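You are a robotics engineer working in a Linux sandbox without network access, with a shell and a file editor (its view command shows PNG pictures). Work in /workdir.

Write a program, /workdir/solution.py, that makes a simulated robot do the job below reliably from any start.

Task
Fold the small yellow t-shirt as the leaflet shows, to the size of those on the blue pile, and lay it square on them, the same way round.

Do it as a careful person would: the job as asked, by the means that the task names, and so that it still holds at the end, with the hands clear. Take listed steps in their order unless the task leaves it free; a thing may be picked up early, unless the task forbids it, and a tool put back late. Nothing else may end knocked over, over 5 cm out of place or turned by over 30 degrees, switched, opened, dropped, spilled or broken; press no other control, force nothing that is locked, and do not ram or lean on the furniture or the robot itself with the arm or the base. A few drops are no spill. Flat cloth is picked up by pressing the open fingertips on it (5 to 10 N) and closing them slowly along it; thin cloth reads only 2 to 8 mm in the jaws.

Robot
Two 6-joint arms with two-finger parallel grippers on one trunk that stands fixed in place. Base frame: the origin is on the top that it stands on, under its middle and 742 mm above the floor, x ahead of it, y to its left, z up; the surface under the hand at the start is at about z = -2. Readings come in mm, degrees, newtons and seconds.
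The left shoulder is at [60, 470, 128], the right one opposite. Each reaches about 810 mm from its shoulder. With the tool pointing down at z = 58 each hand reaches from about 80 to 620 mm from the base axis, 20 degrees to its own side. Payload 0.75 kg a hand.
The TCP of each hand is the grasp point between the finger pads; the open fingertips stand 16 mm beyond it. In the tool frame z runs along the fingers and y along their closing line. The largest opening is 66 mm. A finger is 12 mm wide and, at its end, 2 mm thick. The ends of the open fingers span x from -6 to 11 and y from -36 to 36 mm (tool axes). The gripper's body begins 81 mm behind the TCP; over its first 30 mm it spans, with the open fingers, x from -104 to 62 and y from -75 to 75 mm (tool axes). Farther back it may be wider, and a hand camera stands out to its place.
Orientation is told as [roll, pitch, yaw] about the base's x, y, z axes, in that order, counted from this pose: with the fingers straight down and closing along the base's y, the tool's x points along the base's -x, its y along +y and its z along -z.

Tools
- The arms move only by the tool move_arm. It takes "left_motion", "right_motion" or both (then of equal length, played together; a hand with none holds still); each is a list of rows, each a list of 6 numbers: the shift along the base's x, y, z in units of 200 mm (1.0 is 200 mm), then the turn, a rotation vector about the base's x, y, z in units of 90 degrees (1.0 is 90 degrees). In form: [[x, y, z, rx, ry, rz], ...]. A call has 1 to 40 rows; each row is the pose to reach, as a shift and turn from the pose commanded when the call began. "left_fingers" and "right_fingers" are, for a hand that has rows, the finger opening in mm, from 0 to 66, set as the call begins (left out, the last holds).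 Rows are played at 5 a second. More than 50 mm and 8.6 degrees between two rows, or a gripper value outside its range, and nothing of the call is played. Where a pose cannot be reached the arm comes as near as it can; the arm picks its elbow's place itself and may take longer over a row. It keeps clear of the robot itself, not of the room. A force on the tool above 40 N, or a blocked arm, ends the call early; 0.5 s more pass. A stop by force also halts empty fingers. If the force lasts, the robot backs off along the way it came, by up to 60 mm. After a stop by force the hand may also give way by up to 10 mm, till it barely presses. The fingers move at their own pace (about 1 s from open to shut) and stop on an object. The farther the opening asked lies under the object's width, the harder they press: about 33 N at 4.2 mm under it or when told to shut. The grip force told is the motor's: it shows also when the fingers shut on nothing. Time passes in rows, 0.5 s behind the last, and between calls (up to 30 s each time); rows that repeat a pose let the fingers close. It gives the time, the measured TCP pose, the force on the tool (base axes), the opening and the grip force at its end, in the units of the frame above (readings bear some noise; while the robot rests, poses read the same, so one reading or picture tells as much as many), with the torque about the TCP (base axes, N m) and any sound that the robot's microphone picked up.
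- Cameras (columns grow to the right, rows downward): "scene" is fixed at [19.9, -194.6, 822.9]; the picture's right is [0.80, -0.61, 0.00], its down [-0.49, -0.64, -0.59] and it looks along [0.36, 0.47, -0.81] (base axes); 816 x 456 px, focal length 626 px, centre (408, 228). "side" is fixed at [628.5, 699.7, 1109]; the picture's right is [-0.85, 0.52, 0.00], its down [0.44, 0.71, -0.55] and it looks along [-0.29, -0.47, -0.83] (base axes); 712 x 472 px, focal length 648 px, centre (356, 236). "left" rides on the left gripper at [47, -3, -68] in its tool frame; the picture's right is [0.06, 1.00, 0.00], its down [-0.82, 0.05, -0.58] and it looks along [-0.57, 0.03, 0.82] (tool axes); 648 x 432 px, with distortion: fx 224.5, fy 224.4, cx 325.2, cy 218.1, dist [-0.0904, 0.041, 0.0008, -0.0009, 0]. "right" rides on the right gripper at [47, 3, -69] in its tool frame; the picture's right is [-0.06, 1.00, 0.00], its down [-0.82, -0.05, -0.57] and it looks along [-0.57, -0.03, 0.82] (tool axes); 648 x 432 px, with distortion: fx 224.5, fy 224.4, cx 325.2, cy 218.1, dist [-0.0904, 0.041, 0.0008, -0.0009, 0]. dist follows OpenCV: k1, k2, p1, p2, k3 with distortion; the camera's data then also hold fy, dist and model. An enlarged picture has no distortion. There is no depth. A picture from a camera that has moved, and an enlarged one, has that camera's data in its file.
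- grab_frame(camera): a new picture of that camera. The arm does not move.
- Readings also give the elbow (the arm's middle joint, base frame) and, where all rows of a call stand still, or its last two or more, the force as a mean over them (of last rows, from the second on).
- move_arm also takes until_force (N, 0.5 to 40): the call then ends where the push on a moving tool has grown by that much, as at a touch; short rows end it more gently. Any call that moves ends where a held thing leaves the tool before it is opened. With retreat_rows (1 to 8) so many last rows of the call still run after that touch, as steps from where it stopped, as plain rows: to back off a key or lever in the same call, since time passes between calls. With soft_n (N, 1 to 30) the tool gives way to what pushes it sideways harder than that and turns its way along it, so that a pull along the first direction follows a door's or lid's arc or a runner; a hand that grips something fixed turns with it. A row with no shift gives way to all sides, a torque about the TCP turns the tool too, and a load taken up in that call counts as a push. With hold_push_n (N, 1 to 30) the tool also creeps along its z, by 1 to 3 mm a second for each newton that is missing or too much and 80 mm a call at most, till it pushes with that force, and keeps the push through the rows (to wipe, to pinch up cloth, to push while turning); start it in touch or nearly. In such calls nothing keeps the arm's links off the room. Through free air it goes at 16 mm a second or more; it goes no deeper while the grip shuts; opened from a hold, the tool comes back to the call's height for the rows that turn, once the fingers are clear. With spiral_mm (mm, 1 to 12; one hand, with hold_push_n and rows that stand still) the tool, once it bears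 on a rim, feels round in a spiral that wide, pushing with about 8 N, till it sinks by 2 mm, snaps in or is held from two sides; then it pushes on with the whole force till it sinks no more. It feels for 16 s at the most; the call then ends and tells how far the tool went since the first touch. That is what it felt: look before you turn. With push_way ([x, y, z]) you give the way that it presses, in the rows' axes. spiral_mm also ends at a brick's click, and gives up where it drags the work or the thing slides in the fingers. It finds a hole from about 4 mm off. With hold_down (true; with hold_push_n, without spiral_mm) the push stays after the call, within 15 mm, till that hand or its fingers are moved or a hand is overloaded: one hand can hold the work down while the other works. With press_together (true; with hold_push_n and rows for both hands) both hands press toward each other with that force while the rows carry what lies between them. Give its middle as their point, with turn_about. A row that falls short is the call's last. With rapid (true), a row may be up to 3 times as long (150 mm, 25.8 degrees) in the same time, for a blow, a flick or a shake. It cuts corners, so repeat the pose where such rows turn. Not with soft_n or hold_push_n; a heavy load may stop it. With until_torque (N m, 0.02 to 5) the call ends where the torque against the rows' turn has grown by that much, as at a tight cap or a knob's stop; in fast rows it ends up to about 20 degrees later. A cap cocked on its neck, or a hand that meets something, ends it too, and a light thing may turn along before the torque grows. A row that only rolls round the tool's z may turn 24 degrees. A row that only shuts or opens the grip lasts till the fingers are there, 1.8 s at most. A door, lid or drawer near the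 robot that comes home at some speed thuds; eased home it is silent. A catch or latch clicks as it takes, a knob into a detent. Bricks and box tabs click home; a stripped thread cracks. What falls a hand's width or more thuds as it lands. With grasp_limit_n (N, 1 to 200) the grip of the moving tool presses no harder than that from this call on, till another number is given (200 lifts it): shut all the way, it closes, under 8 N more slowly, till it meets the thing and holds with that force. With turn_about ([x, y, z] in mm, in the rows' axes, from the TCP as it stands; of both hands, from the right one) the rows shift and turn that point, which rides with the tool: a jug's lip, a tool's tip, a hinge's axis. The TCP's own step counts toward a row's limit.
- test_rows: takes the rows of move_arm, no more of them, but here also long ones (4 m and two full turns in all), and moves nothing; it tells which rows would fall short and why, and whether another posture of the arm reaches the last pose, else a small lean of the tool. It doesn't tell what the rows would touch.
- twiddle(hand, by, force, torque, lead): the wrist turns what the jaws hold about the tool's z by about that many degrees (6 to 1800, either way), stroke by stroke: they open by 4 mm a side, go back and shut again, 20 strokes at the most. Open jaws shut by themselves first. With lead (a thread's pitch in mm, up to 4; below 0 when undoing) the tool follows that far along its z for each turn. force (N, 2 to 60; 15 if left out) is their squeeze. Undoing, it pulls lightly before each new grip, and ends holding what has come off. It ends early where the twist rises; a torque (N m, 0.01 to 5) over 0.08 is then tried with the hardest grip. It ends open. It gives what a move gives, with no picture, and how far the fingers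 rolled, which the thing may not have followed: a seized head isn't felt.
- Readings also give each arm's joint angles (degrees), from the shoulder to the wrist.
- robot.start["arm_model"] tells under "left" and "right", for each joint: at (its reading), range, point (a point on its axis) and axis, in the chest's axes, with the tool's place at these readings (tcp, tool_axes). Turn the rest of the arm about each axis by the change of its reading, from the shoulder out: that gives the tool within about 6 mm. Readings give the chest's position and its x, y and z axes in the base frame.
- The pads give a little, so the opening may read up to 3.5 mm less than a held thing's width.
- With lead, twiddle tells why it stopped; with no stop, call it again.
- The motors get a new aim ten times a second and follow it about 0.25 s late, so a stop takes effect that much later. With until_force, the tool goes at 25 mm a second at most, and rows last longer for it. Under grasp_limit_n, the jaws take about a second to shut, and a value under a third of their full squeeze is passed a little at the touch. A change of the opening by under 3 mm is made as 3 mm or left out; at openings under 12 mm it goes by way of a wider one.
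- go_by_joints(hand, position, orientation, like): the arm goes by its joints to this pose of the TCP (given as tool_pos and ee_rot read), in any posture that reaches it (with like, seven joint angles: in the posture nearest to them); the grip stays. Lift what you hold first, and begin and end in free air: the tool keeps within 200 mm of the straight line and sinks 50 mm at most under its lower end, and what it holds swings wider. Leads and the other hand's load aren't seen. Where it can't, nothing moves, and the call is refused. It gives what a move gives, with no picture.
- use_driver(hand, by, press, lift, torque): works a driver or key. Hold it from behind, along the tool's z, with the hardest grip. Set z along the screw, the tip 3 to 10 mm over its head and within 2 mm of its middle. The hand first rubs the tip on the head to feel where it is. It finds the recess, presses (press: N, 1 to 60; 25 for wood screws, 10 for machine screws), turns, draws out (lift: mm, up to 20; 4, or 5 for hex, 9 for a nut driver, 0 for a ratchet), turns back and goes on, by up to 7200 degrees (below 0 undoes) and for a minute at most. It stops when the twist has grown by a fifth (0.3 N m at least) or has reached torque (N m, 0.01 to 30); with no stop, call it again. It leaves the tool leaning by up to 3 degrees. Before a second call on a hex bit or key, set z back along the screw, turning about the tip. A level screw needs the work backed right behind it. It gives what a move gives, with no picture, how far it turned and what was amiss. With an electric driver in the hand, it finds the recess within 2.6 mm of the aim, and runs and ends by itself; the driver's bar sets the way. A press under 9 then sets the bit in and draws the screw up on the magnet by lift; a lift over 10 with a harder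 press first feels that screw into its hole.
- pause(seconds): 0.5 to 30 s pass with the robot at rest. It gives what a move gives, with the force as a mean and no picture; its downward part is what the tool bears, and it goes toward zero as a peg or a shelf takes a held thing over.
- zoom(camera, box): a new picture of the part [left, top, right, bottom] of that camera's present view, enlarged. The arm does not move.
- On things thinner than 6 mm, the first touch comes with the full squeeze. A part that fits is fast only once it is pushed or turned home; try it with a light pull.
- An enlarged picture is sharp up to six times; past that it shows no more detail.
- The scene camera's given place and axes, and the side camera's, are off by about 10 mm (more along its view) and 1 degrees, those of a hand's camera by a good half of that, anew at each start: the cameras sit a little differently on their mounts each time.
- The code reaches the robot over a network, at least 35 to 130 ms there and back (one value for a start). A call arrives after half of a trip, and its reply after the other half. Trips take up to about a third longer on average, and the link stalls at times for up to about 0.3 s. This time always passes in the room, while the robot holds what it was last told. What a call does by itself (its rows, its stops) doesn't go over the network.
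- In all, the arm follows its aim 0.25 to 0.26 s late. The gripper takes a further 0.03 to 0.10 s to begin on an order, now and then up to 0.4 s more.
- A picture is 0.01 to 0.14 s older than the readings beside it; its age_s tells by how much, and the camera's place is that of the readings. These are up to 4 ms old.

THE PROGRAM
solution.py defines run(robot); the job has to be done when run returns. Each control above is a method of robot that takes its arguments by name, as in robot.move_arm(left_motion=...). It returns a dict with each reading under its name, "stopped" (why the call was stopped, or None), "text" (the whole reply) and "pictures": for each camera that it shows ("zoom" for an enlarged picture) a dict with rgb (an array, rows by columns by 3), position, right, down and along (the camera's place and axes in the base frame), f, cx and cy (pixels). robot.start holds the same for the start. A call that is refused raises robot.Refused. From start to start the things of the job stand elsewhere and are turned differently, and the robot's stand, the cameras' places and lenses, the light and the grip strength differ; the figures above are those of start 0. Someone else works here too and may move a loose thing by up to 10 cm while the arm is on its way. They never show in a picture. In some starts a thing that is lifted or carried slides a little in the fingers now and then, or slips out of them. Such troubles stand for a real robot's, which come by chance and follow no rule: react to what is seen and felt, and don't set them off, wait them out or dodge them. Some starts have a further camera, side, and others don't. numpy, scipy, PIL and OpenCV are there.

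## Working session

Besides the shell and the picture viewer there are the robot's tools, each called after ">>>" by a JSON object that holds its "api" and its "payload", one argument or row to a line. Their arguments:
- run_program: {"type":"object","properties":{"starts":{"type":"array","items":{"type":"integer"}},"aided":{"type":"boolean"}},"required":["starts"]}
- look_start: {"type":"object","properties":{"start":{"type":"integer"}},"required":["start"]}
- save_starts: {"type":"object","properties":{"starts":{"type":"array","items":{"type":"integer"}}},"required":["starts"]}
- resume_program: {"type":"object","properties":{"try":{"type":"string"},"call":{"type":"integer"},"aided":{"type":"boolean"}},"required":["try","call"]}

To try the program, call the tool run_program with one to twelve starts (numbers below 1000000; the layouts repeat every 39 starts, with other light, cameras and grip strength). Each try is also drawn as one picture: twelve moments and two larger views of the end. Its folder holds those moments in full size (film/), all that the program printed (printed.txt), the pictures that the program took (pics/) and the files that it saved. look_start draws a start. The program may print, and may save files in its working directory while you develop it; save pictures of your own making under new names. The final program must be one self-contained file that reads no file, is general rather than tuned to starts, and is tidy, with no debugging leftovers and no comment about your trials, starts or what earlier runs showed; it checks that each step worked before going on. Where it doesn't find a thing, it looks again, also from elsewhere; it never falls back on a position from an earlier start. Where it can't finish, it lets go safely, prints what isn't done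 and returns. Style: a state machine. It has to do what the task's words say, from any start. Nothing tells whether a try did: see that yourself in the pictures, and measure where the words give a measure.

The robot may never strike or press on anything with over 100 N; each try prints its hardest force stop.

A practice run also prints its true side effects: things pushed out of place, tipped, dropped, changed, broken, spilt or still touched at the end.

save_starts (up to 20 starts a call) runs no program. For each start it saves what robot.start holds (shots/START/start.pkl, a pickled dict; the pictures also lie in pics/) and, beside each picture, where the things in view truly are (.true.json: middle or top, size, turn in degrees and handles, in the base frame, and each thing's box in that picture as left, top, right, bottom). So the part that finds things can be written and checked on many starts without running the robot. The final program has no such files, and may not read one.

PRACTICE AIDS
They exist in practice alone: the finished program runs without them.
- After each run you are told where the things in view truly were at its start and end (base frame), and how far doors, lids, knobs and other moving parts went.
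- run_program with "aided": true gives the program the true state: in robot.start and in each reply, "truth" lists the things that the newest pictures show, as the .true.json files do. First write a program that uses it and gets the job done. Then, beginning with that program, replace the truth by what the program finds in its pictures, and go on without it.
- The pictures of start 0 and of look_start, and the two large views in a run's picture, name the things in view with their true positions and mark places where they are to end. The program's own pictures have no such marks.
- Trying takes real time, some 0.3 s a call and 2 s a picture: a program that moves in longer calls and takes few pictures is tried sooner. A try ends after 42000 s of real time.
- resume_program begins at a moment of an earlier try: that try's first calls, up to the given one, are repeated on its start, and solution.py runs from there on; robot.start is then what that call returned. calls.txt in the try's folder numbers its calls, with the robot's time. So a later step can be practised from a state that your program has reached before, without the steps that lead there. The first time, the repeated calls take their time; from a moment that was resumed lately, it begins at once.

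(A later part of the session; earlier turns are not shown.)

View /workdir/v/a.jpg

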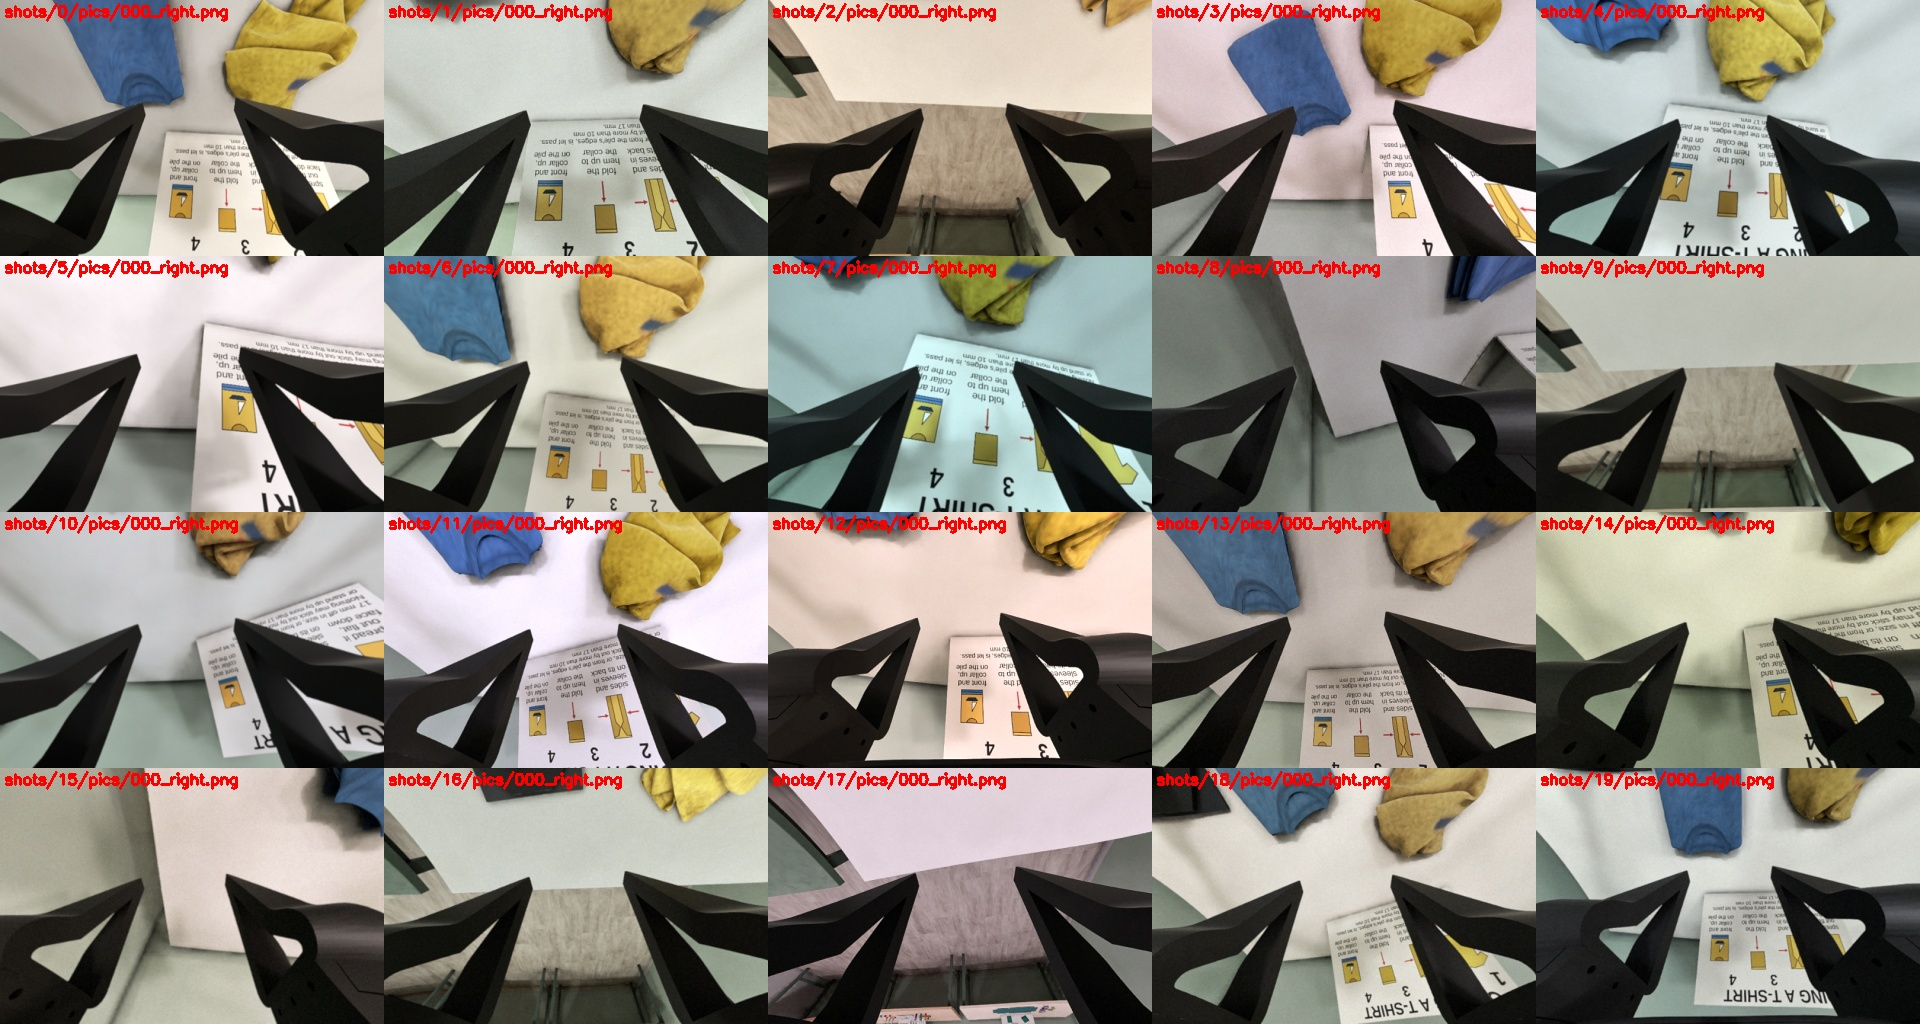

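```bash
cd /workdir; mkdir -p src exp; cat > exp/base.py <<'E'
import numpy as np, time, os, sys, pickle, cv2
from scipy.spatial.transform import Rotation as Rot
np.set_printoptions(precision=1,suppress=True,linewidth=200)
R0=np.diag([-1.,1,-1])
HANDS=('left','right'); SG={'left':1,'right':-1}
SH={h:np.array([60.,470*SG[h],128]) for h in HANDS}
def rot(e): return Rot.from_euler('xyz',e,degrees=True).as_matrix()@R0
def tool(yaw,lean=0,lean_az=0):
    """fingers down with this yaw, then leaned so that they point towards azimuth lean_az"""
    a=np.radians(lean_az)
    return Rot.from_rotvec(np.array([np.sin(a),-np.cos(a),0])*lean,degrees=True).as_matrix()@rot([0,0,yaw])
def az(h,p): return np.degrees(np.arctan2(p[1]-SH[h][1],p[0]-SH[h][0]))
def ik(h,p,R):
    w=np.asarray(p)-200*R[:,2]-SH[h]; psi=np.arctan2(w[1],w[0]); r=np.hypot(w[0],w[1]); d=np.hypot(r,w[2])
    c=(d*d-305.9**2-300**2)/(2*305.9*300)
    if abs(c)>1: return None
    e=np.arccos(c); t=np.arctan2(r,w[2])-np.arctan2(300*np.sin(e),305.9+300*np.cos(e)); ph=t+e
    er=np.array([np.cos(psi),np.sin(psi),0]); n=np.array([-er[1],er[0],0]); up=np.array([0,0,1.])
    f=er*np.sin(ph)+up*np.cos(ph); g=np.cross(n,f); z=R[:,2]
    q5=np.arccos(np.clip(f@z,-1,1)); q4=np.arctan2(z@n,z@g)
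    m=np.cross(f,z); m/=np.linalg.norm(m)+1e-9
    q6=np.arctan2(np.cross(m,R[:,1])@z,m@R[:,1])
    return np.degrees([psi,t,e,q4,q5,q6])+[0,-11.23,11.23,0,0,0]
def okq(q): return q is not None and -100<q[1]<68 and 22<q[2]<172 and abs(q[3])<170 and 8<q[4]<123 and abs(q[5])<172
class Arms:
    def __init__(s,robot):
        s.r=robot; s.o=robot.start; s.log=[]; s.t0=time.time(); s.truth=s.o.get('truth',[])
        s.cmd={h:s.read(h) for h in HANDS}
    def read(s,h): return np.array(s.o[h+'_tool_pos']),rot(s.o[h+'_ee_rot'])
    def go(s,left=None,right=None,f=None,step=45,turn=8,**kw):
        W={h:(w if isinstance(w,list) else [w]) for h,w in zip(HANDS,(left,right)) if w is not None}
        P={h:[] for h in W}; cur=dict(s.cmd)
        for i in range(max(map(len,W.values()))):
            seg={};n=1
            for h,w in W.items():
                p,R=w[min(i,len(w)-1)]; p0,r0=cur[h]; R=r0 if R is None else R; p=p0 if p is None else np.array(p,float)
                rv=Rot.from_matrix(R@r0.T).as_rotvec(degrees=True); seg[h]=(p0,r0,p,rv); cur[h]=(p,R)
                n=int(max(n,np.ceil(np.linalg.norm(p-p0)/step-1e-6),np.ceil(np.linalg.norm(rv)/turn)))
            for h,(p0,r0,p,rv) in seg.items():
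                P[h]+=[(p0+(p-p0)*k/n,Rot.from_rotvec(rv*k/n,degrees=True).as_matrix()@r0) for k in range(1,n+1)]
        N=len(next(iter(P.values())))
        for a in range(0,N,40):
            A={}
            for h in P:
                p0,r0=s.cmd[h]
                A[h+'_motion']=[[float(v) for v in list((p-p0)/200)+list(Rot.from_matrix(R@r0.T).as_rotvec(degrees=True)/90)] for p,R in P[h][a:a+40]]
                s.cmd[h]=P[h][a:a+40][-1]
                ff=f.get(h) if isinstance(f,dict) else f
                if ff is not None: A[h+'_fingers']=ff
            s.o=o=s.r.move_arm(**A,**kw)
            print(f"[{o['time']:.1f}s real {time.time()-s.t0:.0f}]",*[f"{h[0]}: cmd {s.cmd[h][0]} err {s.read(h)[0]-s.cmd[h][0]} F {o[h+'_ft_force']} w {o[h+'_gripper_width']}/{o[h+'_finger_force']}" for h in P],o['stopped'] or '')
            for l in o['text'].split('\n'):
                if not any(k in l for k in('left_','right_','chest','time:','joints allow')): print('   !!',l)
            s.log.append(('move',{k:v for k,v in o.items() if k!='pictures'},dict(s.cmd)))
        return o
    def pic(s,c):
        o=s.r.grab_frame(camera=c); p=o['pictures'][c]; s.truth=o.get('truth',[])
        s.log.append(('pic',c,{k:v for k,v in p.items() if k!='rgb'},o.get('taken'),s.truth))
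        pickle.dump(s.log,open('log.pkl','wb'))
        return p
    def shirt(s):
        for t in s.truth:
            if 'yellow' in t['name']:
                print('  truth own',np.int_(t['own_corners']).tolist(),'neck',t['neck'],'open',t['lies_open'],'top',t['top_z'],{k:v for k,v in t.items() if k not in('own_corners','neck','lies_open','top_z','name','centre')}); return t
E
cat > exp/e1.py <<'E'
def run(robot):
    A=Arms(robot)
    A.go(**{h:(A.cmd[h][0]*[1,1,0]+[0,0,340],None) for h in HANDS},f=66)
    L=[([230,250,380],0,10,0),([230,180,400],0,25,0),([300,250,350],60,10,0),([180,250,350],-60,5,0),([200,200,300],-110,10,0),([200,200,300],0,15,-90),([200,200,300],110,10,0),([200,250,200],50,0,0),([180,150,150],0,30,0),([180,180,150],-40,0,0),([230,250,380],0,10,0)]
    for p,roll,lean,da in L:
        T={}
        for h in HANDS:
            q=np.array(p)*[1,SG[h],1]; a=az(h,q); T[h]=(q,tool(a+roll*SG[h],lean,a-da*SG[h])); print(ik(h,*T[h]))
        A.go(**T,rapid=True,step=80,turn=18)
        print([A.o[h+'_joint angles'] for h in HANDS])
        A.pic('left');A.pic('right');A.pic('scene')
E
cat exp/base.py exp/e1.py > solution.py
```

```text
(no output)
```

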